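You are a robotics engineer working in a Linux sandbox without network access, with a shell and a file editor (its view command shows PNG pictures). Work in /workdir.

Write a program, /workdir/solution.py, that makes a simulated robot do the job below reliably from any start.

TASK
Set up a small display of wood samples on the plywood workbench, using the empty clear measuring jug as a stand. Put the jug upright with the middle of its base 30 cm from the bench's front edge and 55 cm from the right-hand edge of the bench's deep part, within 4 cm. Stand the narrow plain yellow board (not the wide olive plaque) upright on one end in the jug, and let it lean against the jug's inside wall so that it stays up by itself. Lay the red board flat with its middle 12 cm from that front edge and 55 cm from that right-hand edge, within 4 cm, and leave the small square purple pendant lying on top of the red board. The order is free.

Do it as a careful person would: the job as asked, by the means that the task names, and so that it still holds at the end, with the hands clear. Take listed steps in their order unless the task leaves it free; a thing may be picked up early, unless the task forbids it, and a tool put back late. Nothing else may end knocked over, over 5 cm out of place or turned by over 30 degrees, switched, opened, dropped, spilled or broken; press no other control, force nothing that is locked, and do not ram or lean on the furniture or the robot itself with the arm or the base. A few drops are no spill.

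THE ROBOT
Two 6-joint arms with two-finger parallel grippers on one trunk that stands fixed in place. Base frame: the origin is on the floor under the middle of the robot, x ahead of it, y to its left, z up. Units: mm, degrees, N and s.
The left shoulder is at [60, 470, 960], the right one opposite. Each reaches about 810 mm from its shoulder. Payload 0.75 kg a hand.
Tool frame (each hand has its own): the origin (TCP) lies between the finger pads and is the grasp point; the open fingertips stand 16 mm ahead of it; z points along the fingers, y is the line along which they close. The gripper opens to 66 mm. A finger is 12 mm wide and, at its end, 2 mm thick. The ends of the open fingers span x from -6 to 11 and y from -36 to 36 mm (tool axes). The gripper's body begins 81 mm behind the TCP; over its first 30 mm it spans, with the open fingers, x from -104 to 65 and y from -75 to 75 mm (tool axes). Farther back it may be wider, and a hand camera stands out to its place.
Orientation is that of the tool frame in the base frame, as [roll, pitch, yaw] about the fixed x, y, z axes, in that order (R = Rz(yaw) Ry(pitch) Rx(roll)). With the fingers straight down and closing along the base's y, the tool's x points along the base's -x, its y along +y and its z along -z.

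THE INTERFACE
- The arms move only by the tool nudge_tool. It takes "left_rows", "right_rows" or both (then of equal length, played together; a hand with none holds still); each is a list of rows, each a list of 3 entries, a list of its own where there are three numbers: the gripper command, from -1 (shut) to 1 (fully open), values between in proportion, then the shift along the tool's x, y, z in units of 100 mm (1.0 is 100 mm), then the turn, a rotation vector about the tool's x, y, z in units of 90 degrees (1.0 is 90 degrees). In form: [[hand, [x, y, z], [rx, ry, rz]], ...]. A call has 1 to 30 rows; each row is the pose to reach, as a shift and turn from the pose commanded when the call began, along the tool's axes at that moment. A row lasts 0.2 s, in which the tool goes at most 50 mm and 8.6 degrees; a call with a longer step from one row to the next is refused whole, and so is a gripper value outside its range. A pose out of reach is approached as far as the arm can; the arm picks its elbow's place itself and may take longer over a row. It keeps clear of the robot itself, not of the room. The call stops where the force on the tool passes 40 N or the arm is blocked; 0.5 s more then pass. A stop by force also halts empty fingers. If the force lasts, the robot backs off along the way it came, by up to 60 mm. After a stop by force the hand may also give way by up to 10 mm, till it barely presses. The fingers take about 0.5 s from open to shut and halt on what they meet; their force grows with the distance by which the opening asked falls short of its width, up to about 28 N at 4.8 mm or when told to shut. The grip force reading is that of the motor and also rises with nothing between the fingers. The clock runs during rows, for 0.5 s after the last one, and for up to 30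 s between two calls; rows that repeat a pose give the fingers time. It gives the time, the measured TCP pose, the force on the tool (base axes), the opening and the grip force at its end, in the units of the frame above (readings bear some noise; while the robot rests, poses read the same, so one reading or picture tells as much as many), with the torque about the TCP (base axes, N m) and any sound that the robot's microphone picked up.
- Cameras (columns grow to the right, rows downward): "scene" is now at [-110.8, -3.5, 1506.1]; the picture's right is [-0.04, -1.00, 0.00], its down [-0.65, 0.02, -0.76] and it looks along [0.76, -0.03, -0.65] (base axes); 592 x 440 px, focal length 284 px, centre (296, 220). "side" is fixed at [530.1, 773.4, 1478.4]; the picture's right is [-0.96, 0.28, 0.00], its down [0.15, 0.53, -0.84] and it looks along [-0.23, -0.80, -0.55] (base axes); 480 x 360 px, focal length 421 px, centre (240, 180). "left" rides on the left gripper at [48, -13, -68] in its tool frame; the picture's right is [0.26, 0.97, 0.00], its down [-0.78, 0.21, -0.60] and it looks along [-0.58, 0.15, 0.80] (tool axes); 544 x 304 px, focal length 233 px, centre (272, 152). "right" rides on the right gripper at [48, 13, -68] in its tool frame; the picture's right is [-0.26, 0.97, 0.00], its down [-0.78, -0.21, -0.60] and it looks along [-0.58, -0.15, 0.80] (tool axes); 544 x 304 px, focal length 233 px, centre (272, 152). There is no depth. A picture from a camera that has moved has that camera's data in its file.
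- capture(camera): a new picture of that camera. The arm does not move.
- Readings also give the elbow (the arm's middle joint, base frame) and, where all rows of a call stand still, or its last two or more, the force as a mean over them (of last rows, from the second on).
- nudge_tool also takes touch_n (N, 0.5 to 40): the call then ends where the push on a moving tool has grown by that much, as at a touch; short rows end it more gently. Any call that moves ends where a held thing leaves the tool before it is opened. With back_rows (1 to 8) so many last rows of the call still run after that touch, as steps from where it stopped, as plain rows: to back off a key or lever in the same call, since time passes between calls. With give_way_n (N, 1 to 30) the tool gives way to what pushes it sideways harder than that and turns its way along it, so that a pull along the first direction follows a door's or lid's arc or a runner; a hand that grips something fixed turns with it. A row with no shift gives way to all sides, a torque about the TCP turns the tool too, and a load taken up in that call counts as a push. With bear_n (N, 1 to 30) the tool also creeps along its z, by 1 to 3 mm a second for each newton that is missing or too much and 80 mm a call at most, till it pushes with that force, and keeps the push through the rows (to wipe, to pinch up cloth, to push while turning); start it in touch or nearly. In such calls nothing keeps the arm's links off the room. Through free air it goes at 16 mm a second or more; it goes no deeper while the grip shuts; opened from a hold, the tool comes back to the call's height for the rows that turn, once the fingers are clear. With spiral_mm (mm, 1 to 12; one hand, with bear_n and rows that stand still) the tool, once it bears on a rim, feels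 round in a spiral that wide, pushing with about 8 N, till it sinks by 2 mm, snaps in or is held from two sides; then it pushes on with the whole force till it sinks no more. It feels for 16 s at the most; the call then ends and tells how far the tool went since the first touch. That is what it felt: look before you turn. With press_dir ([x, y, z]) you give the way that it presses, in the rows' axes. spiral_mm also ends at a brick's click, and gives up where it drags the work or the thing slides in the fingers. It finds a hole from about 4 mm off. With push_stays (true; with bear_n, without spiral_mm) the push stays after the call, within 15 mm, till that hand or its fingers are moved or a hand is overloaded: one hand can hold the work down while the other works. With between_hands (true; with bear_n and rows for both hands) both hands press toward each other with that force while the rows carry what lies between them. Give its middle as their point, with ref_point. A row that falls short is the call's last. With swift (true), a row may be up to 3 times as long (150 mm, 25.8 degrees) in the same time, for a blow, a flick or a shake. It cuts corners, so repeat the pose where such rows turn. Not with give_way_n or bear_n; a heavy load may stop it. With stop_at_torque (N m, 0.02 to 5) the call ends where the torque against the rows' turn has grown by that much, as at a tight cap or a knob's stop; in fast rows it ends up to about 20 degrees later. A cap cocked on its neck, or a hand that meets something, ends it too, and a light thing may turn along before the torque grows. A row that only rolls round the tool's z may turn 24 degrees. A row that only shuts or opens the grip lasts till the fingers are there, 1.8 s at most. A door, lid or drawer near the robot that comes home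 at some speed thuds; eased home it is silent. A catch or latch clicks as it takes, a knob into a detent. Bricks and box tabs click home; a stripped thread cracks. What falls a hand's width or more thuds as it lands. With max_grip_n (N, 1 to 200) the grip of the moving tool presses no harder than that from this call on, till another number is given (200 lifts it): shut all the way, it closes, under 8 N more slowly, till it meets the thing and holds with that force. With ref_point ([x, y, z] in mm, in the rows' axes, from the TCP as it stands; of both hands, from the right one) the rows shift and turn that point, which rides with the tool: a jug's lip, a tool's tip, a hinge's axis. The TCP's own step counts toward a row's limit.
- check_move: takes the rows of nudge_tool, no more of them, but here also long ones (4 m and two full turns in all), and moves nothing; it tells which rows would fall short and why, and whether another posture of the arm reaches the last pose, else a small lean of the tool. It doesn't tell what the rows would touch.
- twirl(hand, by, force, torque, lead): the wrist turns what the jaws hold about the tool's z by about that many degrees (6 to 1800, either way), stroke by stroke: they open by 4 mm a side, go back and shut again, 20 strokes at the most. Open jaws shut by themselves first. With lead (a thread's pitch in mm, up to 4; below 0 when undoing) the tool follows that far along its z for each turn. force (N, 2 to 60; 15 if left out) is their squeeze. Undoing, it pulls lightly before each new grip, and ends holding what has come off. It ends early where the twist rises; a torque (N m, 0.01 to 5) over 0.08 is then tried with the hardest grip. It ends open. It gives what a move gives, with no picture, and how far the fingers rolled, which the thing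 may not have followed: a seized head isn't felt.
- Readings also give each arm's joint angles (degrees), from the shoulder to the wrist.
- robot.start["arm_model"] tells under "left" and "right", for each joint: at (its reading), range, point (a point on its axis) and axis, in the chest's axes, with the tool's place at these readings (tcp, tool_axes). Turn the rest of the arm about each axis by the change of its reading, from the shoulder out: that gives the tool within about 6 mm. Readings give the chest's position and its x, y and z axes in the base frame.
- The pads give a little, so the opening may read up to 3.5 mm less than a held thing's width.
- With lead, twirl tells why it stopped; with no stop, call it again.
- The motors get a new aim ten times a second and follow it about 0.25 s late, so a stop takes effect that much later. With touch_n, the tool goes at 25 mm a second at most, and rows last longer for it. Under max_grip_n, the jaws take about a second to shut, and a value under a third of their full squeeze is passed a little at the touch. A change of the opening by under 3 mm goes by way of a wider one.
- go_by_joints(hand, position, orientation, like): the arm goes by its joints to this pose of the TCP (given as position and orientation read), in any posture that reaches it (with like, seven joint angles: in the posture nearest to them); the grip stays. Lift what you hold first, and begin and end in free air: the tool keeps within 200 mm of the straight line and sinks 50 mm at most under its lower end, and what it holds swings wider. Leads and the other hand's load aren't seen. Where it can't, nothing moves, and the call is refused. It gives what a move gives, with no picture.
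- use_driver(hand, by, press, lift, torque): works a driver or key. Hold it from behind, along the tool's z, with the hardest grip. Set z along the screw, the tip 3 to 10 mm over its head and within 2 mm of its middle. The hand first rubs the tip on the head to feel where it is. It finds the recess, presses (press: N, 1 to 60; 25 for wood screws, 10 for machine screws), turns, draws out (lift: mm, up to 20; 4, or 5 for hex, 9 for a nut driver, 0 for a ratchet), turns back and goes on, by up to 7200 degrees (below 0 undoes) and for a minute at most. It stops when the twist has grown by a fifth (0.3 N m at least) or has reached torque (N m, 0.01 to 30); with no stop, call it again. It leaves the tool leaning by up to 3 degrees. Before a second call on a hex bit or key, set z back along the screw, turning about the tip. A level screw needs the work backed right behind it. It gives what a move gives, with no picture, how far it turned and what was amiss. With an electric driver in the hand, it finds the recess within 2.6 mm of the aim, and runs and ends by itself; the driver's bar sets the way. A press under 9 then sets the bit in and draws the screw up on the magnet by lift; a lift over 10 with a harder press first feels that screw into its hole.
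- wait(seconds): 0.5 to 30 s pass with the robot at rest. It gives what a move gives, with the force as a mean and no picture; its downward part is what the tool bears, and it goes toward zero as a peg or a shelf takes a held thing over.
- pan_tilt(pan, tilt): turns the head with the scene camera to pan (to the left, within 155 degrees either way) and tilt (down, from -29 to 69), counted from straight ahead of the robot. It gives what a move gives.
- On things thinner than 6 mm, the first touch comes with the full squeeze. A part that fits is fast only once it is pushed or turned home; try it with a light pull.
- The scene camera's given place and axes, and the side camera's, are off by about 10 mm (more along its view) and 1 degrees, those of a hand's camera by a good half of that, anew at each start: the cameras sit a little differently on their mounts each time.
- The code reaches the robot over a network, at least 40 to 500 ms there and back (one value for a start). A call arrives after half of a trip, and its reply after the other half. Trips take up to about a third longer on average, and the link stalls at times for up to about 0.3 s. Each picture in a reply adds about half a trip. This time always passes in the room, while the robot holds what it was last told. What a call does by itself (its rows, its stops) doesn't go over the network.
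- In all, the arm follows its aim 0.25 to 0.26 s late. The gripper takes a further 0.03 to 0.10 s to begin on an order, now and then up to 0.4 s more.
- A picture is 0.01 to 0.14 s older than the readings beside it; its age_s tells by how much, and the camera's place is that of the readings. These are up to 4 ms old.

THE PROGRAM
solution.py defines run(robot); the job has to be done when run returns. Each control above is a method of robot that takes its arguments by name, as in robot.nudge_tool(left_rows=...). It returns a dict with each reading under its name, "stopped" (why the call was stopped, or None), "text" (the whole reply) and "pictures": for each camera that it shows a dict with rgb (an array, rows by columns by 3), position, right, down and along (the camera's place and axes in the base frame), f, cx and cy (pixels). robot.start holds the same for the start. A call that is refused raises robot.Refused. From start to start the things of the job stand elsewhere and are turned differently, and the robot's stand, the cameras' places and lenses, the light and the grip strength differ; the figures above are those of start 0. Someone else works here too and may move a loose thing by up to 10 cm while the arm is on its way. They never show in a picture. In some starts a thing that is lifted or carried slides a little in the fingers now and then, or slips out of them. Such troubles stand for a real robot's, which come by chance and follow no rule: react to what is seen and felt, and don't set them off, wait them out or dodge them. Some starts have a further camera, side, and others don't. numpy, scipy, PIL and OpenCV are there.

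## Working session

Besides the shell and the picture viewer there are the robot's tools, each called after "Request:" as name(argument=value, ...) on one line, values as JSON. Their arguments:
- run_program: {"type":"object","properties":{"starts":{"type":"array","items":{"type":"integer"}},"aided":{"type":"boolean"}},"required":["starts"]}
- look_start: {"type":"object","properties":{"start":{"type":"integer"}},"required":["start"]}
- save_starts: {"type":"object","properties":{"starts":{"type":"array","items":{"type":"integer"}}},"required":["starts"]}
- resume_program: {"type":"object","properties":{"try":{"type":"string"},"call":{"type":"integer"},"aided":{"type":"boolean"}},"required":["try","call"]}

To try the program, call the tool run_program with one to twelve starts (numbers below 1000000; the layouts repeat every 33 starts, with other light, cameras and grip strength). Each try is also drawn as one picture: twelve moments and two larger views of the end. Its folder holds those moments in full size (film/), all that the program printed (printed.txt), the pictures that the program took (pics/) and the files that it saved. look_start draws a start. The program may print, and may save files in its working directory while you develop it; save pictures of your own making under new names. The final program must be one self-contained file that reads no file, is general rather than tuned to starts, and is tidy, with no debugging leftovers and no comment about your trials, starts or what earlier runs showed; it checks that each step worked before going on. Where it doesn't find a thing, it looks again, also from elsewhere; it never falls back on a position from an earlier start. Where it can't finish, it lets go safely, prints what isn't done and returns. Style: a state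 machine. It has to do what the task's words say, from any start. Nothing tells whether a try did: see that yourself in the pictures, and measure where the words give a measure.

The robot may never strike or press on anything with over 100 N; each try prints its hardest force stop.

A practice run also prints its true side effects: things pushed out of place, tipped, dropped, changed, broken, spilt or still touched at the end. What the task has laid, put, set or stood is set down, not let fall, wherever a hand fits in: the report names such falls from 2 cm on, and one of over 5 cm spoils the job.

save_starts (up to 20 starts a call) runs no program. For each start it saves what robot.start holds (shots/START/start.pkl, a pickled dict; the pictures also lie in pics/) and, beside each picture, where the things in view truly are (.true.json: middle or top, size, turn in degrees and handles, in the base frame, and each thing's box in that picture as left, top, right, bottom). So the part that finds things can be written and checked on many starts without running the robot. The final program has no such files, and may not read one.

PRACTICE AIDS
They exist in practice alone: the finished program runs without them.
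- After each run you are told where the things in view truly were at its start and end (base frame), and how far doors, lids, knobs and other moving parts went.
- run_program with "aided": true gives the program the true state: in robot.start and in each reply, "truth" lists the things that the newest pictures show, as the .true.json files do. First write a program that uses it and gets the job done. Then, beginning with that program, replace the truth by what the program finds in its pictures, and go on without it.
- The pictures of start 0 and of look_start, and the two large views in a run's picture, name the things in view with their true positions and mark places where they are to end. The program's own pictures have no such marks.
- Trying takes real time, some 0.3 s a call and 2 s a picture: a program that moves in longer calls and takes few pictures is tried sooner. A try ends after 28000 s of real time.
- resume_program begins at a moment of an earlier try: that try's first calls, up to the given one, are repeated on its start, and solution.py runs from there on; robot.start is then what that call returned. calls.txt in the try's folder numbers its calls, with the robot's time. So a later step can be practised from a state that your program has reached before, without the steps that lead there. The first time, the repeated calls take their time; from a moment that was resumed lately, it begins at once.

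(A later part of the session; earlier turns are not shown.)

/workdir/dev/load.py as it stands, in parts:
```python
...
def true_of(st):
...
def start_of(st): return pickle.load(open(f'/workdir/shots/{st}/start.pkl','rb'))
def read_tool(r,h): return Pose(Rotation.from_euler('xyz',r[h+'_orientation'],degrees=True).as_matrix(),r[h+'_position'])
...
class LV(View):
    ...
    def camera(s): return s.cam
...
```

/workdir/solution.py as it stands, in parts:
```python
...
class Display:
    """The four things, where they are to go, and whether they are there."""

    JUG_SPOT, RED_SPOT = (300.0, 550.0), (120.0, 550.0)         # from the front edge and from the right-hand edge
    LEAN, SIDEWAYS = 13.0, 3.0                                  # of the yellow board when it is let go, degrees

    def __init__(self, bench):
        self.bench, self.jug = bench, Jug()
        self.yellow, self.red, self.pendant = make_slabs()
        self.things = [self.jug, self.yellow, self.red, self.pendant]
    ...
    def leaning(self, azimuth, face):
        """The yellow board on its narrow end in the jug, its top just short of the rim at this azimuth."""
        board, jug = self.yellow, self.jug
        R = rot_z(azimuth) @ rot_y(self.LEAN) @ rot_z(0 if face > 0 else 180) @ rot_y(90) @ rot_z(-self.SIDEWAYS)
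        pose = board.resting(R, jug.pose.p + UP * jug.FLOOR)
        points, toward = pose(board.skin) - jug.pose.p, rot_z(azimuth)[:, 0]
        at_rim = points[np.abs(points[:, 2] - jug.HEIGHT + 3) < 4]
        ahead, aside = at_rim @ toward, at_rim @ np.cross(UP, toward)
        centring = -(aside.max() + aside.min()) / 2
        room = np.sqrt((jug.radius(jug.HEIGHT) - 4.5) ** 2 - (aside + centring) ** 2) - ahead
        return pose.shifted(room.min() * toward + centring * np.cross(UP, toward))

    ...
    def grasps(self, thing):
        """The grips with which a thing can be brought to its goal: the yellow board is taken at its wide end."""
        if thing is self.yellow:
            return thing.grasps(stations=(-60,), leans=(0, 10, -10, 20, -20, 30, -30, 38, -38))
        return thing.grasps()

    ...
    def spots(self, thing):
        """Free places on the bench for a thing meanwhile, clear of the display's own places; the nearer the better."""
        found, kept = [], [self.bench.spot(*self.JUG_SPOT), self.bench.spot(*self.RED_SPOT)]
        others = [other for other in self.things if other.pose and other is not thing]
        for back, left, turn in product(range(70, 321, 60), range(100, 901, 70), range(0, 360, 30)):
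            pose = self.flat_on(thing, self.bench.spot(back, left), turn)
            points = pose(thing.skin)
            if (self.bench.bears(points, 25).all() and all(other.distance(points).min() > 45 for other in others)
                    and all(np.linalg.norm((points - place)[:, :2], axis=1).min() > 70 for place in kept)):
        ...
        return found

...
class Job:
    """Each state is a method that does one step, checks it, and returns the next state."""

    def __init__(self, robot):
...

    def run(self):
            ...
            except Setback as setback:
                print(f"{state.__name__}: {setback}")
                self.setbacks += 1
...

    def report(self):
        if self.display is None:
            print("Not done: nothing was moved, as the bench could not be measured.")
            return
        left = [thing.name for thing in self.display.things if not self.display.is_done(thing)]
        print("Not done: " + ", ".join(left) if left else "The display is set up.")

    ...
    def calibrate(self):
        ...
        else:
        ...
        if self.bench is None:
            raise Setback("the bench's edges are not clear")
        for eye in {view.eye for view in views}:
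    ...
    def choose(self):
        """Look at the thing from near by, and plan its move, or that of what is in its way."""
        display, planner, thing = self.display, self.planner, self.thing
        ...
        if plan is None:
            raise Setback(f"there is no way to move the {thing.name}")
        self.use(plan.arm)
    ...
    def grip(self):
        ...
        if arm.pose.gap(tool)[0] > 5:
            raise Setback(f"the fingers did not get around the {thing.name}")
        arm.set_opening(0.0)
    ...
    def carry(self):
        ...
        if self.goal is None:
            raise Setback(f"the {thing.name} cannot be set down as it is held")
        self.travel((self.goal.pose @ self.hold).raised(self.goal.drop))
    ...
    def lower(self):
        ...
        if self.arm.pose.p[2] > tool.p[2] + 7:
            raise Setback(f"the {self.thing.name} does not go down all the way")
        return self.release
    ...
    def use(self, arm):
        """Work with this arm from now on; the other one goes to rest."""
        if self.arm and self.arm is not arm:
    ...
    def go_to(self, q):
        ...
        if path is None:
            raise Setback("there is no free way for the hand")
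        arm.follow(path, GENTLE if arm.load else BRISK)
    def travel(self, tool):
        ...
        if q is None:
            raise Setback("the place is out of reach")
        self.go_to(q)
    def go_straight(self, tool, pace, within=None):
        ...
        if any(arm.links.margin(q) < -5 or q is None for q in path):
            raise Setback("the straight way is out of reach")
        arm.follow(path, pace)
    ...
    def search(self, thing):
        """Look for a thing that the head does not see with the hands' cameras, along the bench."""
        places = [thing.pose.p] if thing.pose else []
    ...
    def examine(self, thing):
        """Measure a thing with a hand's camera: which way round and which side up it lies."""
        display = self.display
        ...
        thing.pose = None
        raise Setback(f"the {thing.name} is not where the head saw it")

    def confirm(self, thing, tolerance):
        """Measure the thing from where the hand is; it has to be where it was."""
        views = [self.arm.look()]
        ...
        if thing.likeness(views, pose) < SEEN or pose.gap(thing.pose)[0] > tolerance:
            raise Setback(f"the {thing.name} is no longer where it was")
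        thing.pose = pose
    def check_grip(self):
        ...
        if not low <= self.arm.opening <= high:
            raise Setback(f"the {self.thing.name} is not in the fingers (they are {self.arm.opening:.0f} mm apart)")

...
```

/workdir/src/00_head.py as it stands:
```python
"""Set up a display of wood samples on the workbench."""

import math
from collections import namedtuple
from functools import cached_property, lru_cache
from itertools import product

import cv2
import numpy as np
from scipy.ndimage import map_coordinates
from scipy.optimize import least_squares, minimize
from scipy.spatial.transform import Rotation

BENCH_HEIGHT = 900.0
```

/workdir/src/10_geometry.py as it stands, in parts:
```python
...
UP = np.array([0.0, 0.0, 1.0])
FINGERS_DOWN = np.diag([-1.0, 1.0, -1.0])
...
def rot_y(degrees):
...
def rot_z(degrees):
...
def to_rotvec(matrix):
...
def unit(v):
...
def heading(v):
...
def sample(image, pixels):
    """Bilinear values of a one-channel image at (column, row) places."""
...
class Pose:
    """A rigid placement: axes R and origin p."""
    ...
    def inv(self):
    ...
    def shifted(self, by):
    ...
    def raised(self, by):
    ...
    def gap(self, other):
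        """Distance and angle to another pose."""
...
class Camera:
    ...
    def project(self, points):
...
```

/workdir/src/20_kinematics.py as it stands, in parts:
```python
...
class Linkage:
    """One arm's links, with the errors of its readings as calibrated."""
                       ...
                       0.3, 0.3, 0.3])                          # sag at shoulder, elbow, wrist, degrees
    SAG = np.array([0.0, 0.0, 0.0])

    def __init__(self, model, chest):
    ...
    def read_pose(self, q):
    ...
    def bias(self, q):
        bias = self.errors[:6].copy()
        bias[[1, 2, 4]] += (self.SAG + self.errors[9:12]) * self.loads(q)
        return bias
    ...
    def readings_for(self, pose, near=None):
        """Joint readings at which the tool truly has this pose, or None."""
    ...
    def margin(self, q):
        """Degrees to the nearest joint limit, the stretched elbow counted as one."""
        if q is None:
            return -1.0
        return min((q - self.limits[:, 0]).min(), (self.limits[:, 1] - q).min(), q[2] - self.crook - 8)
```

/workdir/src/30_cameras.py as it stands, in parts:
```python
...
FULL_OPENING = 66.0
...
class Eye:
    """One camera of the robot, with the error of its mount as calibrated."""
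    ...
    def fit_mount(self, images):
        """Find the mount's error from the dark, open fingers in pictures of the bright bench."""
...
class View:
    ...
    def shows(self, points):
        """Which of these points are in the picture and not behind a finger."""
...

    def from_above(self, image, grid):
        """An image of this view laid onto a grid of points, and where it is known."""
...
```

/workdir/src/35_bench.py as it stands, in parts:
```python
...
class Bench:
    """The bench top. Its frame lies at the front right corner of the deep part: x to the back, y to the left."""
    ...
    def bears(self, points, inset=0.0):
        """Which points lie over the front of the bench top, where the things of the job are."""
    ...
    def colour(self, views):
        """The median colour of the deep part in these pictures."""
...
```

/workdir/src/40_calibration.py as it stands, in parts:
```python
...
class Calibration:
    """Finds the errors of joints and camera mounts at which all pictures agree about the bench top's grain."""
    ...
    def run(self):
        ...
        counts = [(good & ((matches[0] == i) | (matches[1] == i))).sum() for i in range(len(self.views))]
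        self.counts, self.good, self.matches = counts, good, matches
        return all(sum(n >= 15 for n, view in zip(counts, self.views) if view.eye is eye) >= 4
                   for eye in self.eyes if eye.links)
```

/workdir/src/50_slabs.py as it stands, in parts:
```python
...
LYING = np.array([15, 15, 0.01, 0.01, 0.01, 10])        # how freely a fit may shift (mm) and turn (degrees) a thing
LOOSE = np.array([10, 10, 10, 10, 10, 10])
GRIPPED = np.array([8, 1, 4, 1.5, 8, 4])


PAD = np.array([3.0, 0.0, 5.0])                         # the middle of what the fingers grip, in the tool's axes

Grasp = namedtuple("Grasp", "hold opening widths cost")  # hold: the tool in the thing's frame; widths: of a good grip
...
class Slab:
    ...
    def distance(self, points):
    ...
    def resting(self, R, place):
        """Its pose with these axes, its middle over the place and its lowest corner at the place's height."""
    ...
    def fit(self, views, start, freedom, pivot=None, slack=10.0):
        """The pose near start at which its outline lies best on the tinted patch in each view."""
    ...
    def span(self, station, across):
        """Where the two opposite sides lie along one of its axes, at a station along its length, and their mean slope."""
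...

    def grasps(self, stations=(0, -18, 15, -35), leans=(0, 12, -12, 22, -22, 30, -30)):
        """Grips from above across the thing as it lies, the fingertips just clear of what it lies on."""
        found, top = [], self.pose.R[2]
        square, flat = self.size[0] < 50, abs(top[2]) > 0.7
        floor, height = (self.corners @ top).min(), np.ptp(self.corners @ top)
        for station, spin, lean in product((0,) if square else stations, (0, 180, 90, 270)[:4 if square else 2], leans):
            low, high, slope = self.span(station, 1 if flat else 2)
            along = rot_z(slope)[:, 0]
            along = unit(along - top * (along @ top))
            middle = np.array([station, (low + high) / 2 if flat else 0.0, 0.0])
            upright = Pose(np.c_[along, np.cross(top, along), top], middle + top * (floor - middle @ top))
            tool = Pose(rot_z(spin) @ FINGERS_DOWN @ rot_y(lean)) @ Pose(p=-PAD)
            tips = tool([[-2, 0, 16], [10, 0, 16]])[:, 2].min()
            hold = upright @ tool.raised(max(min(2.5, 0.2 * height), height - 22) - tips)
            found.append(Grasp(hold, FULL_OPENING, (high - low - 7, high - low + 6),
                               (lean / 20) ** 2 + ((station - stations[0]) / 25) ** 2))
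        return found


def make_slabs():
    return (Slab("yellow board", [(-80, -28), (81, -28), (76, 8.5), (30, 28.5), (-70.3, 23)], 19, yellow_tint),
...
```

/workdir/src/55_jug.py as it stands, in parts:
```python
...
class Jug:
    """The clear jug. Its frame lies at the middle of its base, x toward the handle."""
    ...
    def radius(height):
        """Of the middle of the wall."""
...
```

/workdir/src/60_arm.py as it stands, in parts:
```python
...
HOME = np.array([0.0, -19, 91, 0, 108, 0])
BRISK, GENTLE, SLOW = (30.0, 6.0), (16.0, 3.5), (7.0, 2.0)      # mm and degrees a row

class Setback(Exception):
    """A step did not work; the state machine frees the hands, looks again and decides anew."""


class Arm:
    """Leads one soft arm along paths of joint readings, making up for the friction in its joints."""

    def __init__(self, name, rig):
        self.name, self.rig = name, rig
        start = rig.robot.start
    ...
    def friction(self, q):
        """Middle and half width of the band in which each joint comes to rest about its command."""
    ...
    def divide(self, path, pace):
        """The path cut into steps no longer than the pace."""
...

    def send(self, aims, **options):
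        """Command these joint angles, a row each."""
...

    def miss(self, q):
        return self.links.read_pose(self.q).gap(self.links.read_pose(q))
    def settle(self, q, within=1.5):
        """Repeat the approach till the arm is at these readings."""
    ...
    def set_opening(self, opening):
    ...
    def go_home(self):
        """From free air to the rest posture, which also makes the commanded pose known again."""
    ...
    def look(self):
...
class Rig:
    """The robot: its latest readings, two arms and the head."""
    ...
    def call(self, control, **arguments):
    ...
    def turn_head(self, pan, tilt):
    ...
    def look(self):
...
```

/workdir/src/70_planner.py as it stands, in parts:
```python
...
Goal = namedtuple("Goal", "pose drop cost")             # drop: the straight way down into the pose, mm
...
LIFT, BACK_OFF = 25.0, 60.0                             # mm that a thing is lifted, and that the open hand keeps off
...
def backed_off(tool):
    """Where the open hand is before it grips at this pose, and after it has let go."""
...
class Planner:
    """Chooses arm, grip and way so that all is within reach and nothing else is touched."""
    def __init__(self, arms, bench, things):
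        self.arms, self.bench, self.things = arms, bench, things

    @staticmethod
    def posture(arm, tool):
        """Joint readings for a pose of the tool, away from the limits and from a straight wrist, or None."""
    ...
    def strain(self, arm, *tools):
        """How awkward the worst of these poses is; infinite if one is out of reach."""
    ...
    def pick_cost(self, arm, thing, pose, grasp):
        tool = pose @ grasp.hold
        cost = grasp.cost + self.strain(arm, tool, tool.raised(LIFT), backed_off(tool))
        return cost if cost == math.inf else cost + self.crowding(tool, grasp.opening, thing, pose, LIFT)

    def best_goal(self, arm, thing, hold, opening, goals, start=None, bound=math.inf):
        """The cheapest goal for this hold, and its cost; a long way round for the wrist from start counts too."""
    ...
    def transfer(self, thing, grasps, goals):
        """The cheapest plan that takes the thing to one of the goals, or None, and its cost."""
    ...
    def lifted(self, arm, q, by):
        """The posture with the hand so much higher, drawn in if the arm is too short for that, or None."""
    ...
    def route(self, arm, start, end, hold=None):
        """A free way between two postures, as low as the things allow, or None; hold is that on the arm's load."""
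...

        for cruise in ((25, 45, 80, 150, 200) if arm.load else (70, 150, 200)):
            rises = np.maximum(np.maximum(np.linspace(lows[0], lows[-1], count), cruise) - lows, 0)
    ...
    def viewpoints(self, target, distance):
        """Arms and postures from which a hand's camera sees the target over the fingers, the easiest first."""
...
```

```bash
cd /workdir; python - <<'E'
import re
def sub(f,a,b,n=1):
    s=open(f).read(); assert s.count(a)>=1,(f,a); open(f,'w').write(s.replace(a,b) if n==0 else s.replace(a,b,n))
k='src/20_kinematics.py'
sub(k,'''    SAG = np.array([0.0, 0.0, 0.0])
''','')
sub(k,'(self.SAG + self.errors[9:12])','self.errors[9:12]')
sub(k,'''        """Degrees to the nearest joint limit, the stretched elbow counted as one."""
        if q is None:
            return -1.0
        return min((q - self.limits[:, 0]).min(), (self.limits[:, 1] - q).min(), q[2] - self.crook - 8)''',
'''        """Degrees to the nearest joint limit; a nearly stretched elbow counts as one."""
        if q is None:
            return -math.inf
        return min((q - self.limits[:, 0]).min(), (self.limits[:, 1] - q).min(), 0.8 * (q[2] - self.crook - 29))''')
sub('src/40_calibration.py','''        self.counts, self.good, self.matches = counts, good, matches
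''','')
sub('src/30_cameras.py','''    def from_above(self''','''    def hidden_share(self, points):
        """How many of these points are out of the picture or have a black arm in their line of sight."""
        dark = cv2.dilate((self.smooth.max(-1) < 0.3 * self.eye.wood.max()).astype(np.float32), np.ones((3, 3)))
        return np.mean(~self.shows(points) | (sample(dark, self.camera().project(points)) > 0.5))

    def from_above(self''')

a='src/60_arm.py'
s=open(a).read()
i=s.index('class Setback'); j=s.index('class Arm')
s=s[:i]+'''class Setback(Exception):
    """A step did not work; the state machine frees the hands, looks again and decides anew."""


class ForceStop(Setback):
    """The force reading passed its limit."""


'''+s[j:]
i=s.index('    def send('); j=s.index('    def miss(')
s=s[:i]+'''    def send(self, aims):
        """Command these joint angles, a row each."""
        while aims:
            part, aims = aims[:30], aims[30:]
            base = self.links.read_pose(self.aim).inv()
            moves = [base @ self.links.read_pose(q) for q in part]
            rows = [[self.grip, (move.p / 100).tolist(), (to_rotvec(move.R) / 90).tolist()] for move in moves]
            stopped = self.rig.call("nudge_tool", **{self.name + "_rows": rows})["stopped"]
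            if stopped:
                self.aim = self.q
                raise (ForceStop if "force" in stopped else Setback)(f"the {self.name} arm {stopped}")
            self.aim = part[-1]

    def aims_for(self, steps, trust):
        """The commands that lead through these readings; up to trust degrees of the present lag are put down to the load."""
        before = self.q
        middle, half = self.friction(before)
        way = np.clip((middle - before + self.aim) / half, -1, 1)
        extra = np.clip(before - self.aim - middle + way * half, -trust, trust)
        aims = [self.aim]
        for q in steps:
            way, before = np.clip(way + (q - before) / 0.1, -1, 1), q
            middle, half = self.friction(q)
            aims.append(q - middle + way * half - extra)
        return self.divide(aims, (45.0, 8.0))

    def follow(self, path, pace, trust=0.6):
        """Go through these joint readings. At long reach friction alone can read as a push: there, one stop is let pass."""
        steps = self.divide([self.q] + list(path), pace)
        try:
            self.send(self.aims_for(steps, trust))
        except ForceStop:
            if self.links.margin(self.q) > 12:
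                raise
            nearest = np.linalg.norm(np.array(steps) - self.q, axis=1).argmin()
            self.send(self.aims_for(self.divide([self.q] + steps[nearest:], SLOW), 0.0))

    def sink(self, by):
        """Aim so much lower, and tell how far the tool went down."""
        before = self.pose
        lower = self.links.readings_for(before.raised(-by), self.q)
        if lower is None:
            raise Setback("the way down is out of reach")
        self.send([self.aim + lower - self.q])
        return before.p[2] - self.pose.p[2]

'''+s[j:]
open(a,'w').write(s)

b='src/50_slabs.py'
s=open(b).read()
i=s.index('    def grasps(self, stations'); j=s.index('def make_slabs')
s=s[:i]+'''    def grasps(self, stations=(0, -18, 15, -35), leans=(0, 12, -12, 22, -22, 30, -30)):
        """Grips across the thing as it lies, the fingertips just clear of what it lies on; if it stands, from both faces."""
        found, square = [], self.size[0] < 50
        tops = (UP, -UP) if abs(self.pose.R[2, 0]) > 0.7 else (self.pose.R[2],)
        for top, station, spin, lean in product(tops, (0,) if square else stations, (0, 180, 90, 270)[:4 if square else 2], leans):
            floor, height, flat = (self.corners @ top).min(), np.ptp(self.corners @ top), abs(top[2]) > 0.7
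            low, high, slope = self.span(station, 1 if flat else 2)
            along = rot_z(slope)[:, 0]
            along = unit(along - top * (along @ top))
            middle = np.array([station, (low + high) / 2 if flat else 0.0, 0.0])
            upright = Pose(np.c_[along, np.cross(top, along), top], middle + top * (floor - middle @ top))
            tool = Pose(rot_z(spin) @ FINGERS_DOWN @ rot_y(lean)) @ Pose(p=-PAD)
            tips = tool([[-2, 0, 16], [10, 0, 16]])[:, 2].min()
            hold = upright @ tool.raised(max(2.0, height - 22) - tips)
            found.append(Grasp(hold, min(FULL_OPENING, high - low + 18), (high - low - 7, high - low + 6),
                               (lean / 20) ** 2 + ((station - stations[0]) / 25) ** 2))
        return found


'''+s[j:]
s=s.replace('''GRIPPED = np.array([8, 1, 4, 1.5, 8, 4])


PAD''','''GRIPPED = np.array([8, 1, 4, 1.5, 8, 4])
PAD''')
open(b,'w').write(s)

p='src/70_planner.py'
sub(p,'''        self.arms, self.bench, self.things = arms, bench, things
''','''        self.arms, self.bench, self.things = arms, bench, things
        self.failures = []                      # (thing, plan) for each move that went wrong
''')
sub(p,'''        cost = grasp.cost + self.strain(arm, tool, tool.raised(LIFT), backed_off(tool))
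''','''        repeats = sum(failed is thing and plan.arm is arm and max(plan.grasp.hold.gap(grasp.hold)) < 8
                      for failed, plan in self.failures)
        cost = grasp.cost + repeats ** 2 + self.strain(arm, tool, tool.raised(LIFT), backed_off(tool))
''')
sub(p,'(70, 150, 200)','(150, 70, 200)')
E
cat > src/75_display.py <<'E'

# ---------------------------------------------------------------- the display that is asked for

class Display:
    """The four things, where they are to go, and whether they are there."""

    JUG_SPOT, RED_SPOT = (300.0, 550.0), (120.0, 550.0)         # from the front edge and from the right-hand edge
    TOLERANCE = 25.0                                            # leaves room for the error of measuring
    LEAN, SIDEWAYS = 13.0, 3.0                                  # of the yellow board when it is let go, degrees

    def __init__(self, bench):
        self.bench, self.jug = bench, Jug()
        self.yellow, self.red, self.pendant = make_slabs()
        self.things = [self.jug, self.yellow, self.red, self.pendant]
        self.stand = {self.yellow: self.jug, self.pendant: self.red}

    def off_spot(self, thing, spot):
        return np.linalg.norm((thing.pose.p - self.bench.spot(*spot))[:2])

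    def on_stand(self, thing, pose):
        """Whether at this pose the yellow board stands on one end in the jug, or the pendant lies on the red board."""
        stand = self.stand.get(thing)
        if not (pose and stand and stand.pose):
            return False
        if thing is self.yellow:
            foot = stand.pose.inv()(pose([-80 * np.sign(pose.R[2, 0]), 0, 0]))
            return abs(pose.R[2, 0]) > 0.85 and np.linalg.norm(foot[:2]) < 36 and foot[2] < 25
        return pose.p[2] > stand.pose.p[2] + 6 and stand.distance(pose.raised(-12).p) < -2

    def is_done(self, thing):
        if thing.pose is None:
            return False
        if thing is self.jug:
            return self.off_spot(thing, self.JUG_SPOT) < self.TOLERANCE
        if thing is self.red:
            return self.off_spot(thing, self.RED_SPOT) < self.TOLERANCE and abs(thing.pose.R[2, 2]) > 0.98
        if not self.on_stand(thing, thing.pose):
            return False
        if thing is self.yellow:
            points = thing.pose(thing.skin)
            return self.jug.distance(points[points[:, 2] > self.bench.z + 60]).min() < 7
        middle = self.red.pose.inv()(thing.pose.p)
        return abs(middle[0]) < 55 and abs(middle[1]) < 17

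    def find(self, thing, views, near=None):
        """A thing's likeliest pose, on the bench or on its stand, and the likeness."""
        tries, stand = [thing.find(views, self.bench, near=near)], self.stand.get(thing)
        if stand and stand.pose and (near is None or np.linalg.norm((near - stand.pose.p)[:2]) < 200):
            if thing is self.yellow:
                starts = sorted((self.leaning(azimuth, face) for azimuth in range(0, 360, 30) for face in (1, -1)),
                                key=lambda pose: -thing.likeness(views[:1], pose))
                poses = [thing.fit(views, start, LOOSE) for start in starts[:5]]
            else:
                poses = [thing.find(views, self.bench, stand.thickness, stand.pose.p)[0]]
            tries += [(pose, thing.likeness(views[:1], pose) + 0.1) for pose in poses if self.on_stand(thing, pose)]
        return max(tries, key=lambda entry: entry[1])

    def flat_on(self, thing, place, turn):
        """The thing's pose at a place, with the face up that is the upper one now."""
        if thing is self.jug:
            return Pose(rot_z(turn), place)
        rests = thing.rests if abs(thing.pose.R[2, 0]) < 0.7 else thing.rests[:2]
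        return thing.resting(rot_z(turn) @ max(rests, key=lambda rest: rest[2] @ thing.pose.R[2]), place)

    def leaning(self, azimuth, face):
        """The yellow board on its narrow end in the jug, its top just short of the rim at this azimuth."""
        board, jug = self.yellow, self.jug
        R = rot_z(azimuth) @ rot_y(self.LEAN) @ rot_z(0 if face > 0 else 180) @ rot_y(90) @ rot_z(-self.SIDEWAYS)
        pose = board.resting(R, jug.pose.p + UP * jug.FLOOR)
        points, toward = pose(board.skin) - jug.pose.p, rot_z(azimuth)[:, 0]
        at_rim = points[np.abs(points[:, 2] - jug.HEIGHT + 3) < 4]
        ahead, aside = at_rim @ toward, at_rim @ np.cross(UP, toward)
        centring = -(aside.max() + aside.min()) / 2
        room = np.sqrt((jug.radius(jug.HEIGHT) - 4.5) ** 2 - (aside + centring) ** 2) - ahead
        return pose.shifted(room.min() * toward + centring * np.cross(UP, toward))

    def goals(self, thing):
        bench = self.bench
        if thing is self.jug:                                   # its handle best points away from the robot
            return [Goal(Pose(rot_z(turn), bench.spot(*self.JUG_SPOT)), LIFT, (turn / 120) ** 2) for turn in range(-140, 141, 10)]
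        if thing is self.yellow:
            return [Goal(self.leaning(azimuth, face), self.jug.HEIGHT + 15, 0.0)
                    for azimuth in range(0, 360, 10) for face in (1, -1)]
        if thing is self.red:                                   # it best lies along the front edge
            return [Goal(self.flat_on(thing, bench.spot(*self.RED_SPOT), bench.turn + turn), LIFT, math.cos(math.radians(turn)) ** 2)
                    for turn in range(0, 360, 10)]
        top = self.red.pose.p + UP * self.red.thickness / 2
        return [Goal(self.flat_on(thing, top, turn), LIFT, 0.0) for turn in range(0, 360, 15)]

    def grasps(self, thing):
        """The grips with which a thing can be brought to its goal: the yellow board is taken at its wide end."""
        if thing is self.yellow:
            return thing.grasps(stations=(-60,), leans=(0, 10, -10, 20, -20, 30, -30, 38, -38))
        return thing.grasps()

    def in_the_way(self, thing, goal):
        """The things that ride on this one or are too near to the goal, but for the stand that belongs there."""
        points = np.vstack([goal.pose(thing.skin), goal.pose.raised(8)(thing.skin)])
        others = [other for other in self.things if other.pose and other not in (thing, self.stand.get(thing))]
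        return [other for other in others
                if (self.stand.get(other) is thing and self.on_stand(other, other.pose))
                or other.distance(points).min() < 12 or np.linalg.norm((other.pose.p - goal.pose.p)[:2]) < 40]

    def spots(self, thing, near):
        """Free places on the bench for a thing meanwhile, clear of the display's own places; the nearer the better."""
        found, kept = [], [self.bench.spot(*self.JUG_SPOT), self.bench.spot(*self.RED_SPOT)]
        others = [other for other in self.things if other.pose and other is not thing]
        for back, left, turn in product(range(70, 321, 60), range(100, 901, 70), range(0, 360, 30)):
            pose = self.flat_on(thing, self.bench.spot(back, left), turn)
            points = pose(thing.skin)
            if (self.bench.bears(points, 25).all() and all(other.distance(points).min() > 45 for other in others)
                    and all(np.linalg.norm((points - place)[:, :2], axis=1).min() > 70 for place in kept)):
                found.append(Goal(pose, LIFT, (np.linalg.norm((pose.p - near)[:2]) / 250) ** 2))
        return found
E
cat > src/80_job.py <<'E'

# ---------------------------------------------------------------- the state machine

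# Postures from which a hand's camera sees the middle of the bench; between them they turn every joint.
SURVEY = np.array([[20, -7, 100, 55, 65, 20], [20, 28, 50, 50, 95, 120], [55, 38, 30, -15, 60, 150],
                   [55, 32, 35, -30, 90, 100], [45, 2, 80, 0, 85, 0], [60, 37, 35, -55, 95, -95],
                   [35, -22, 115, -20, 35, -100], [30, 31, 35, 30, 90, -140]], float)
HEAD_AIMS = ((-3, 50), (-20, 54), (14, 44))
SEEN, PLAIN = 0.6, 0.75                 # the likeness from which a thing counts as seen, and as seen beyond doubt
MOST_TRIES, MOST_SETBACKS = 10, 40      # for one thing, and in all


class Job:
    """Each state is a method that does one step, checks it, and returns the next state."""

    def __init__(self, robot):
        self.rig = Rig(robot)
        self.bench = self.display = self.planner = None
        self.arm = self.thing = self.plan = self.goal = self.goals = self.hold = None
        self.tries = Counter()                  # how often each thing was taken up
        self.measured = set()                   # the things that lie as a hand's camera last saw them
        self.setbacks = 0
        self.retreats = self.corrections = 0    # with the thing that is in the hand

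    def run(self):
        state = self.get_ready
        while state:
            try:
                state = state()
            except Setback as setback:
                print(f"{state.__name__}: {setback}")
                self.setbacks += 1
                state = self.recover if self.setbacks < MOST_SETBACKS + 10 else None
        self.report()

    def report(self):
        if self.display is None:
            print("Not done: nothing was moved, as the bench could not be measured.")
            return
        left = [thing.name for thing in self.display.things if not self.display.is_done(thing)]
        print("Not done: " + ", ".join(left) if left else "The display is set up.")

    # ------------------------------------------------------------ states: getting to know the place

    def get_ready(self):
        for arm in self.rig.arms:
            arm.go_home()
        if self.setbacks > 3:
            return None
        for aim in HEAD_AIMS:
            self.rig.turn_head(*aim)
            self.bench = Bench.find(self.rig.look(), BENCH_HEIGHT)
            if self.bench:
                return self.calibrate
        return None

    def calibrate(self):
        views = []
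        for shift in ([0, 0, 0, 0, 0, 0], [-6, -2, 0, 8, 5, 10]):
            for arm in self.rig.arms:
                for q in SURVEY + shift:
                    arm.follow([q], BRISK)
                    views.append(arm.look())
                arm.follow([HOME], BRISK)
            views.append(self.rig.look())
            mounted = [arm.eye.fit_mount([view.rgb for view in views if view.eye is arm.eye]) for arm in self.rig.arms]
            if all(mounted) and Calibration(views, self.bench).run():
                break
        else:
            return None
        self.bench = Bench.find(views[-1], self.bench.z)
        if self.bench is None:
            raise Setback("the bench's edges are not clear")
        for eye in {view.eye for view in views}:
            eye.wood = self.bench.colour([view for view in views if view.eye is eye])
        self.display = Display(self.bench)
        self.planner = Planner(self.rig.arms, self.bench, self.display.things)
        return self.take_stock

    def take_stock(self):
        """With both arms at rest, see where everything is and take up the first thing that is not surely in its place."""
        display, view = self.display, self.rig.look()
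        for thing in display.things:
            if not self.spot(thing, view) and self.setbacks < MOST_SETBACKS:
                self.search(thing)
        for thing in display.things:
            stand = display.stand.get(thing)
            to_do = not (display.is_done(thing) and thing in self.measured)
            if to_do and self.tries[thing] < MOST_TRIES and self.setbacks < MOST_SETBACKS and (not stand or display.is_done(stand)):
                self.thing = thing
                self.tries[thing] += 1 if thing.pose else MOST_TRIES / 2
                return self.choose if thing.pose else self.take_stock
        return None

    # ------------------------------------------------------------ states: moving one thing

    def choose(self):
        """Look at the thing from near by, and plan its move, or that of what is in its way."""
        display, planner, thing = self.display, self.planner, self.thing
        self.examine(thing)
        if display.is_done(thing):
            return self.withdraw
        blocked = [(display.in_the_way(thing, goal), goal) for goal in display.goals(thing)]
        self.goals = [goal for others, goal in blocked if not others]
        if self.goals:
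            grasps = display.grasps(thing)
            plan, cost = planner.transfer(thing, grasps, self.goals)
            if cost > 6:
                relay, relay_cost = planner.relay(thing, grasps, self.goals, display.spots(thing, thing.pose.p))
                if relay_cost + 3 < cost:
                    plan, self.goals = relay, [relay.goal]
        else:
            thing = self.thing = min((others for others, _ in blocked), key=len)[-1]
            self.examine(thing)
            self.goals = display.spots(thing, thing.pose.p)
            plan, _ = planner.transfer(thing, display.grasps(thing), self.goals)
        if plan is None:
            raise Setback(f"there is no way to move the {thing.name}")
        self.use(plan.arm)
        self.plan = plan
        return self.approach

    def approach(self):
        self.travel(backed_off(self.thing.pose @ self.plan.grasp.hold))
        self.confirm(self.thing, 15)
        self.arm.set_opening(self.plan.grasp.opening)
        return self.grip

    def grip(self):
        arm, thing, hold = self.arm, self.thing, self.plan.grasp.hold
        tool = thing.pose @ hold
        self.go_straight(tool.toward(backed_off(tool), 0.5), within=1.2)
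        self.confirm(thing, 6)
        tool = thing.pose @ hold
        self.go_straight(tool, within=1.5)
        if arm.pose.gap(tool)[0] > 5:
            raise Setback(f"the fingers did not get around the {thing.name}")
        self.measured.discard(thing)
        arm.set_opening(0.0)
        self.check_grip()
        arm.load, self.hold = thing, thing.pose.inv() @ arm.pose
        self.retreats = self.corrections = 0
        return self.lift

    def lift(self):
        """Lift the thing a little; if it has slid far down the fingers, it goes back to be gripped anew."""
        thing, before = self.thing, self.hold
        self.go_straight(self.arm.pose.raised(LIFT))
        self.see_hold()
        if thing is not self.display.jug and (self.hold(PAD) - before(PAD)) @ thing.pose.R[2] > 0.4 * thing.thickness:
            self.goals = [Goal(thing.pose, LIFT, 0.0)]
        self.keep_watch()
        return self.carry

    def carry(self):
        """Bring the thing over its goal, and once more if it has shifted in the hand or its stand has been moved."""
        arm, thing, before = self.arm, self.thing, self.hold
        self.goal, _ = self.planner.best_goal(arm, thing, self.hold, self.plan.grasp.opening, self.goals, arm.q)
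        if self.goal is None:
            raise Setback(f"the {thing.name} cannot be set down as it is held")
        self.travel((self.goal.pose @ self.hold).raised(self.goal.drop))
        self.see_hold()
        changed = self.keep_watch() or max(self.hold.gap(before)) > 6
        self.corrections += 1
        return self.carry if changed and self.corrections < 4 else self.lower

    def lower(self):
        """Down to just over the goal; on a long way down, the hold is looked at again."""
        for height in np.linspace(self.goal.drop, LIFT, 1 + math.ceil((self.goal.drop - LIFT) / 60)):
            self.go_straight((self.goal.pose @ self.hold).raised(height), within=1.5)
            if height < self.goal.drop:
                self.see_hold()
        self.go_straight((self.goal.pose @ self.hold).raised(LIFT - 6))
        return self.touch_down

    def touch_down(self):
        """Sink by short steps till the thing is at its goal's height or something bears it."""
        arm, level = self.arm, (self.goal.pose @ self.hold).p[2]
        free_aim, stalls = arm.aim, 0
        while arm.pose.p[2] > level + 0.5 and stalls < (1 if arm.pose.p[2] < level + 5 else 3):
            step = np.clip(arm.pose.p[2] - level, 1.5, 3.0)
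            stalls = stalls + 1 if arm.sink(step) < 0.3 * step else 0
            free_aim = free_aim if stalls else arm.aim
        if arm.pose.p[2] > level + LIFT and self.retreats < 2:
            raise Setback(f"the {self.thing.name} does not go down all the way")
        arm.send([free_aim])
        return self.release

    def release(self):
        arm, thing, goal = self.arm, self.thing, self.goal.pose
        thing.pose = goal.shifted(((arm.pose @ self.hold.inv()).p - goal.p) * [1, 1, 0])
        arm.load = None
        arm.set_opening(self.plan.grasp.opening)
        self.go_straight(backed_off(arm.pose))
        arm.set_opening(FULL_OPENING)
        self.spot(thing, arm.look())
        return self.withdraw

    def withdraw(self):
        self.plan = None
        self.use(None)
        return self.take_stock

    def recover(self):
        """Free the hand: what it still holds is set down on a free spot or, failing that, right where it is."""
        arm, thing = self.arm, self.thing
        if self.planner is None:
            return self.get_ready
        if arm is None:
            return self.take_stock
        if arm.load and arm.opening >= self.plan.grasp.widths[0] and self.retreats < 3:
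            self.retreats += 1
            held = arm.pose @ self.hold.inv()
            if self.retreats == 1:
                self.goals, self.corrections = self.display.spots(thing, held.p), 0
                return self.carry
            self.goal = Goal(held.raised(self.bench.z - held(thing.skin)[:, 2].min()), LIFT, 0.0)
            return self.touch_down
        if arm.load:
            thing.pose = self.display.flat_on(thing, (arm.pose @ self.hold.inv()).p * [1, 1, 0] + UP * self.bench.z, 0.0)
            arm.load = None
        if self.plan:
            self.planner.failures.append((thing, self.plan))
            opening, self.plan = self.plan.grasp.opening, None
            arm.set_opening(max(opening, min(arm.opening, FULL_OPENING)))
        higher = self.planner.lifted(arm, arm.q, 50) if arm.pose.p[2] < self.bench.z + 220 else None
        if higher is not None:
            arm.follow([higher], SLOW)
        arm.set_opening(FULL_OPENING)
        return self.withdraw

    # ------------------------------------------------------------ moving

    def use(self, arm):
        """Work with this arm from now on; the other one goes to rest."""
        if self.arm and self.arm is not arm:
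            self.go_to(HOME)
            self.arm.go_home()
        self.arm = arm

    def go_to(self, q):
        arm = self.arm
        path = self.planner.route(arm, arm.q, q, self.hold)
        if path is None:
            raise Setback("there is no free way for the hand")
        arm.follow(path, GENTLE if arm.load else BRISK)

    def travel(self, tool):
        q = self.planner.posture(self.arm, tool)
        if q is None:
            raise Setback("the place is out of reach")
        self.go_to(q)

    def go_straight(self, tool, within=None):
        arm = self.arm
        start = arm.pose
        count = 1 + int(start.gap(tool)[0] / 10)
        path = [arm.links.readings_for(start.toward(tool, (k + 1) / count), arm.q) for k in range(count)]
        if any(arm.links.margin(q) < -10 for q in path):
            raise Setback("the straight way is out of reach")
        arm.follow(path, SLOW)
        if within:
            arm.settle(path[-1], within)

    # ------------------------------------------------------------ looking

    def still_there(self, thing, view, least):
        """The thing's pose if the view shows it about where it was, else None."""
        standing = thing is self.display.yellow and self.display.on_stand(thing, thing.pose)
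        pose = thing.fit([view], thing.pose, LOOSE if standing else LYING)
        through_wall = standing and not view.eye.links
        return pose if thing.likeness([view], pose) > (0.55 * least if through_wall else least) else None

    def spot(self, thing, view, least=SEEN):
        """Find a thing in a view, first where it was last, then round about, then anywhere; tell whether it was seen."""
        pose = thing.pose and self.still_there(thing, view, PLAIN)
        if pose is None:
            tries = [self.display.find(thing, [view], thing.pose.p)] if thing.pose else []
            if not any(likeness > PLAIN for _, likeness in tries) and not (view.eye.links and thing.pose):
                tries.append(self.display.find(thing, [view]))
            pose, likeness = max(tries, key=lambda entry: entry[1])
            if likeness < least:
                return False
        if view.eye.links:
            thing.pose = pose
            self.measured.add(thing)
        elif thing not in self.measured or pose.gap(thing.pose)[0] > 10:
            thing.pose = pose
            self.measured.discard(thing)
        return True

    def keep_watch(self):
        """See with the head whether someone has moved one of the other things, and tell; the goals follow suit."""
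        display, view, moved = self.display, self.rig.look(), []
        for thing in display.things:
            if thing.pose and thing is not self.thing:
                before, pose = thing.pose, self.still_there(thing, view, SEEN)
                if pose is None or pose.gap(before)[0] > 10:
                    if not self.spot(thing, view, PLAIN) and view.hidden_share(before(thing.skin)) < 0.1:
                        thing.pose = None
                    if thing.pose is None or thing.pose.gap(before)[0] > 10:
                        moved.append((thing, before))
        for thing, before in moved:
            if thing is display.stand.get(self.thing) and np.linalg.norm((self.goals[0].pose.p - before.p)[:2]) < 40:
                if not display.is_done(thing):
                    raise Setback(f"the {thing.name} has been moved")
                self.goals = display.goals(self.thing)
        if moved:
            self.goals = [goal for goal in self.goals if not display.in_the_way(self.thing, goal)]
        return bool(moved)

    def search(self, thing):
        """Look for a thing that the head does not see with the hands' cameras, along the bench."""
        places = [thing.pose.p] if thing.pose else []
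        for place in places + [self.bench.spot(back, left) for left, back in product((600, 850, 350, 130), (130, 330))]:
            if self.look_from_near(place, 330):
                if self.spot(thing, self.arm.look()):
                    break
                thing.pose = None
        self.use(None)

    def look_from_near(self, place, distance, choice=0):
        options = self.planner.viewpoints(place, distance)
        if options:
            arm, q = options[choice % len(options)]
            self.use(arm)
            self.go_to(q)
        return bool(options)

    def examine(self, thing):
        """Measure a thing with a hand's camera: which way round and which side up it lies."""
        for choice in (0, 3, 6):
            if self.look_from_near(thing.pose.p, 300 if thing is self.display.jug else 250, choice + self.setbacks % 3):
                views = [self.arm.look(), self.rig.look()]
                pose, likeness = self.display.find(thing, views, thing.pose.p)
                if likeness > SEEN:
                    thing.pose = pose
                    if views[0].shows(pose(thing.skin)).mean() > 0.55:
                        self.measured.add(thing)
                        return
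        thing.pose = None
        raise Setback(f"the {thing.name} is not where the head saw it")

    def confirm(self, thing, tolerance):
        """Measure the thing from where the hand is; it has to be where it was."""
        pose = self.still_there(thing, self.arm.look(), SEEN)
        if pose is None or pose.gap(thing.pose)[0] > tolerance:
            self.measured.discard(thing)
            raise Setback(f"the {thing.name} is no longer where it was")
        thing.pose = pose

    def check_grip(self):
        low, high = self.plan.grasp.widths
        if not low <= self.arm.opening <= high:
            raise Setback(f"the {self.thing.name} is not in the fingers (they are {self.arm.opening:.0f} mm apart)")

    def see_hold(self):
        """Check that the thing is still held, and measure how a piece of wood sits in the hand."""
        arm, thing = self.arm, self.thing
        self.check_grip()
        if thing is not self.display.jug:
            views = [arm.look()]
            pose = thing.fit(views, arm.pose @ self.hold.inv(), GRIPPED, pivot=arm.pose @ Pose(p=PAD))
            if thing.likeness(views, pose) > 0.5:
                self.hold = pose.inv() @ arm.pose


def run(robot):
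    Job(robot).run()
E
sed -i 's/^from collections import namedtuple/from collections import Counter, namedtuple/' src/00_head.py
cat > dev/pl.py <<'E'
exec(open('dev/load.py').read())
class FA:
    def __init__(s,h,S): s.name=h; s.links=Linkage(S['arm_model'][h],np.array([0,0,960.])); s.opening=66; s.load=None; s.eye=Eye(S['pictures'][h],s.links,read_tool(S,h))
def world(st):
    S=start_of(st); T=true_of(st); w=T['workbench']['top']; b=Bench((w[0]-360,w[1]-647.5),0.); D=Display(b)
    t=T['measuring']; D.jug.pose=Pose(rot_z(t['yaw']),np.array(t['centre'])-rot_z(t['yaw'])@[14,0,62])
    for s,k,o in ((D.yellow,'yellow',0),(D.red,'red',-1.8),(D.pendant,'purple',45)): s.pose=s.resting(rot_z(T[k]['yaw']+o),[*T[k]['centre'][:2],900])
    return D,Planner([FA('left',S),FA('right',S)],b,D.things)
tilt=lambda T:round(math.degrees(math.acos(min(1,-T.R[2,2]))))
class FJ(Job):
    def __init__(s,D,P): s.display,s.planner,s.bench=D,P,D.bench; s.arm=None
    def examine(s,t): pass
    def use(s,a): s.arm=a
def play(D,P,tag):
    J=FJ(D,P); n=0
    for th in D.things:
        for k in range(4):
            if D.is_done(th): break
            t=time.time(); J.thing=th
            try: J.choose()
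            except Setback as e: print(tag,th.name,'NONE',round(time.time()-t,1)); break
            p=J.plan; T=J.thing; a,b=T.pose@p.grasp.hold,p.goal.pose@p.grasp.hold; arm=p.arm
            ok=[P.route(arm,HOME,P.posture(arm,backed_off(a))) is not None]
            arm.load=T; arm.opening=np.mean(p.grasp.widths); ok.append(P.route(arm,P.posture(arm,a.raised(LIFT)),P.posture(arm,b.raised(p.goal.drop)),p.grasp.hold) is not None); arm.load=None; arm.opening=66
            T.pose=p.goal.pose; ok.append(P.route(arm,P.posture(arm,backed_off(b)),HOME) is not None)
            print(tag,T.name[:3],arm.name[0],'tilt',tilt(a),tilt(b),P.posture(arm,a).round().astype(int)[1:5],P.posture(arm,b).round().astype(int)[1:5],'to',T.pose.p[:2].round(),round(heading(p.goal.pose.R[:,0])),'' if D.is_done(T) else 'RELAY','' if all(ok) else ok,round(time.time()-t,1),flush=True)
        if not D.is_done(th): print(tag,th.name,'NOT DONE'); th.pose=D.goals(th)[7].pose
if __name__=='__main__':
  for st in range(int(sys.argv[1]),20,2): play(*world(st),st)
E
(python dev/pl.py 0 > v/p0.txt 2>&1 &) ; python dev/pl.py 1 > v/p1.txt 2>&1; sleep 20; cat v/p0.txt v/p1.txt
```

```text
0 jug l tilt 13 13 [ 8 90 12 78] [25 64  5 79] to [530. 166.] -60   0.7
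0 yel l tilt 10 67 [39 59 -9 88] [24 83 73 58] to [533. 148.] 87   0.7
0 red r tilt 12 12 [ 13 101   2  77] [29 77  7 65] to [300.  -4.] 90 RELAY  5.0
0 red l tilt 12 12 [31 73  6 66] [ 12 103  10  57] to [350. 166.] 90   0.4
0 pen l tilt 0 0 [ -2 120   0  61] [15 94  0 71] to [350. 166.] -105   0.3
2 jug l tilt 34 34 [11 92 33 64] [27 67 11 53] to [530.  66.] -60   1.1
2 yel r tilt 20 83 [ 41  57 -17  71] [ 34  76 109  34] to [524.  49.] 83   0.5
2 red r tilt 22 22 [21 91 17 82] [37 65 11 59] to [350.  66.] -100   0.5
2 pen l tilt 0 0 [  8 108   0  64] [30 71  0 79] to [350.  66.] -90   0.3
4 jug l tilt 50 50 [19 87 52 56] [35 61 17 36] to [530. -34.] -60   9.0
4 yel r tilt 10 67 [16 97 11 67] [ 28  77 -60  18] to [546. -25.] -163   0.9
4 red r tilt 12 12 [ 13 101   3  54] [30 75  8 66] to [350. -34.] -90   0.5
4 pen l tilt 22 22 [  9 110  -7  40] [33 68  0 57] to [350. -34.] 30   0.3
6 jug l tilt 50 50 [19 87 52 56] [35 61 17 36] to [530. -34.] -60   8.6
6 yel r tilt 10 67 [ 18  93 -10  72] [29 75 64 24] to [539. -19.] -133   1.0
6 red r tilt 12 12 [ 22  87 -11  64] [29 76  6 64] to [350. -34.] -100   0.7
6 pen l tilt 22 22 [ -7 129 -18  41] [34 67 -7 59] to [350. -34.] -45   0.4
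8 jug l tilt 42 42 [14 90 40 53] [31 63 15 45] to [580.  66.] -70   0.6
8 yel r tilt 10 93 [39 58 10 83] [  41   72 -136   34] to [564.  57.] 43   4.4
8 red r tilt 22 22 [22 90 20 54] [42 55  7 62] to [400.  66.] -110   0.4
8 pen l tilt 12 12 [  6 112  -7  52] [29 73 -8 69] to [400.  66.] 165   0.4
10 jug l tilt 50 50 [19 87 52 56] [35 60 17 36] to [530. -36.] -60   8.4
10 yel r tilt 22 22 [40 59 22 79] [29 79 23 75] to [ 540. -416.] -90 RELAY  4.9
10 yel r tilt 10 67 [ 31  72 -10  80] [29 75 64 24] to [539. -20.] -133   1.0
10 red r tilt 12 12 [ 11 105  13  65] [29 77  8 65] to [350. -36.] -90   0.4
10 pen l tilt 22 22 [ -8 131  -6  36] [33 68  0 57] to [350. -36.] 120   0.2
12 jug l tilt 50 50 [19 87 52 56] [35 61 17 36] to [530. -34.] -60   8.0
12 yel r tilt 10 67 [32 70  2 87] [ 28  77 -60  18] to [546. -25.] -163   0.6
12 red r tilt 12 12 [  2 116   1  50] [30 75  8 66] to [350. -34.] -90   0.3
12 pen l tilt 22 22 [  6 113  23  49] [34 67  7 59] to [350. -34.] 105   0.4
14 jug l tilt 50 50 [19 87 52 56] [35 61 17 36] to [530. -34.] -60   8.2
14 yel r tilt 10 67 [14 99  9 60] [ 28  77 -60  18] to [546. -25.] -163   0.8
14 red r tilt 12 12 [21 89  3 58] [30 75  8 66] to [350. -34.] -90   0.4
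14 pen l tilt 22 22 [  6 113  -4  39] [33 68  0 57] to [350. -34.] 30   0.2
16 jug l tilt 42 42 [14 90 40 53] [31 63 15 45] to [580.  66.] -70   0.8
16 yel l tilt 22 22 [ 40  59 -12  62] [ 20  93 -24  66] to [410. 176.] -150 RELAY  2.8
16 yel l tilt 10 93 [31 73  9 81] [  36   80 -110   61] to [562.  66.] 13   0.6
16 red r tilt 30 30 [ 18  98 -33  53] [40 60  4 50] to [400.  66.] -120   0.4
16 pen l tilt 12 12 [  8 109  -8  53] [29 73 -8 68] to [400.  66.] -105   0.4
18 jug l tilt 50 50 [19 87 52 56] [35 60 17 36] to [530. -36.] -60   6.2
1 jug l tilt 34 34 [11 92 33 64] [27 67 11 53] to [530.  66.] -60   0.7
1 yel r tilt 0 103 [32 70  0 78] [  44   73 -130   57] to [513.  60.] 33   0.3
1 red r tilt 22 22 [29 79 13 53] [41 58 10 61] to [350.  66.] 80   0.3
1 pen l tilt 0 0 [ 10 106   0  65] [30 71  0 79] to [350.  66.] 180   0.3
3 jug l tilt 50 50 [18 89 51 47] [36 60 18 36] to [580.  14.] -70   7.4
3 yel r tilt 20 83 [ 11 106 -17  48] [ 32  80 117  29] to [571.  -1.] 73   0.5
3 red r tilt 22 22 [-11 133   9  37] [37 64  9 59] to [400.  14.] 70   0.6
3 pen l tilt 22 22 [  4 117  21  44] [33 69 16 63] to [400.  14.] -90   0.4
5 jug l tilt 50 50 [19 87 52 56] [35 60 17 36] to [530. -36.] -60   8.8
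5 yel r tilt 20 83 [ -2 124 -19  45] [ 24  93 109  45] to [524. -52.] 83   1.1
5 red r tilt 12 12 [23 85  3 60] [30 75  8 66] to [350. -36.] -90   0.4
5 pen l tilt 22 22 [ -1 122 -16  40] [34 67 -7 59] to [350. -36.] -135   0.3
7 jug l tilt 13 13 [ 8 90 12 78] [25 64  5 79] to [530. 166.] -60   1.2
7 yellow board NONE 3.3
7 yellow board NOT DONE
7 red r tilt 12 12 [  7 109 -13  61] [30 75  7 65] to [300.  -4.] 90 RELAY  5.5
7 red l tilt 12 12 [31 73  6 66] [ 12 103  10  57] to [350. 166.] 90   0.5
7 pen l tilt 0 0 [  0 118   0  62] [16 94  0 71] to [350. 166.] 60   0.3
9 jug l tilt 50 50 [19 87 52 56] [35 61 17 36] to [530. -34.] -60   11.9
9 yel r tilt 0 103 [31 71  0 77] [  34   92 -127   67] to [512. -37.] 23   0.8
9 red r tilt 12 12 [ 10 106  11  57] [30 74  8 67] to [350. -34.] 90   0.6
9 pen l tilt 22 22 [ 11 106  15  44] [34 67  7 59] to [350. -34.] -75   0.3
11 jug l tilt 34 34 [11 92 33 64] [27 67 11 53] to [530.  66.] -60   0.9
11 yel r tilt 10 93 [ 10 105  -2  55] [  40   74 -118   48] to [513.  60.] 33   0.5
11 red r tilt 22 22 [  7 111 -13  42] [37 64  6 57] to [350.  66.] -110   0.6
11 pen l tilt 0 0 [ 10 105   0  65] [30 71  0 79] to [350.  66.] 90   0.3
13 jug l tilt 34 34 [11 92 33 64] [27 67 11 53] to [530.  66.] -60   1.0
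13 yel l tilt 20 83 [42 55 17 71] [ 29  87 -96  61] to [512.  66.] 13   0.7
13 red r tilt 22 22 [18 97 24 60] [41 58 10 61] to [350.  66.] 80   0.8
13 pen l tilt 0 0 [  0 118   0  62] [30 71  0 79] to [350.  66.] 0   0.3
15 jug l tilt 34 34 [11 92 33 64] [27 67 11 53] to [530.  66.] -60   0.7
15 yel r tilt 20 83 [ 22  90 -11  50] [ 34  76 109  34] to [524.  49.] 83   0.3
15 red r tilt 22 22 [-16 138   5  36] [37 64  6 57] to [350.  66.] -110   0.4
15 pen l tilt 0 0 [ 12 102   0  66] [30 71  0 79] to [350.  66.] -90   0.3
17 jug l tilt 50 50 [19 87 52 56] [35 60 17 36] to [530. -36.] -60   9.1
17 yel r tilt 10 67 [ -6 125 -10  56] [29 75 65 24] to [539. -20.] -133   0.7
17 red r tilt 12 12 [26 82 11 67] [30 75  8 66] to [350. -36.] -90   0.5
17 pen l tilt 22 22 [ 16  99 -13  46] [34 67 -7 59] to [350. -36.] 135   0.3
19 jug l tilt 34 34 [11 92 33 64] [27 67 11 53] to [530.  66.] -60   1.1
19 yel r tilt 20 83 [ 21  92 -20  57] [ 34  76 109  34] to [524.  49.] 83   0.6
19 red r tilt 22 22 [  3 117  26  57] [37 65 11 59] to [350.  66.] -100   0.7
19 pen l tilt 0 0 [ -7 127   0  61] [30 71  0 79] to [350.  66.] 0   0.3
```

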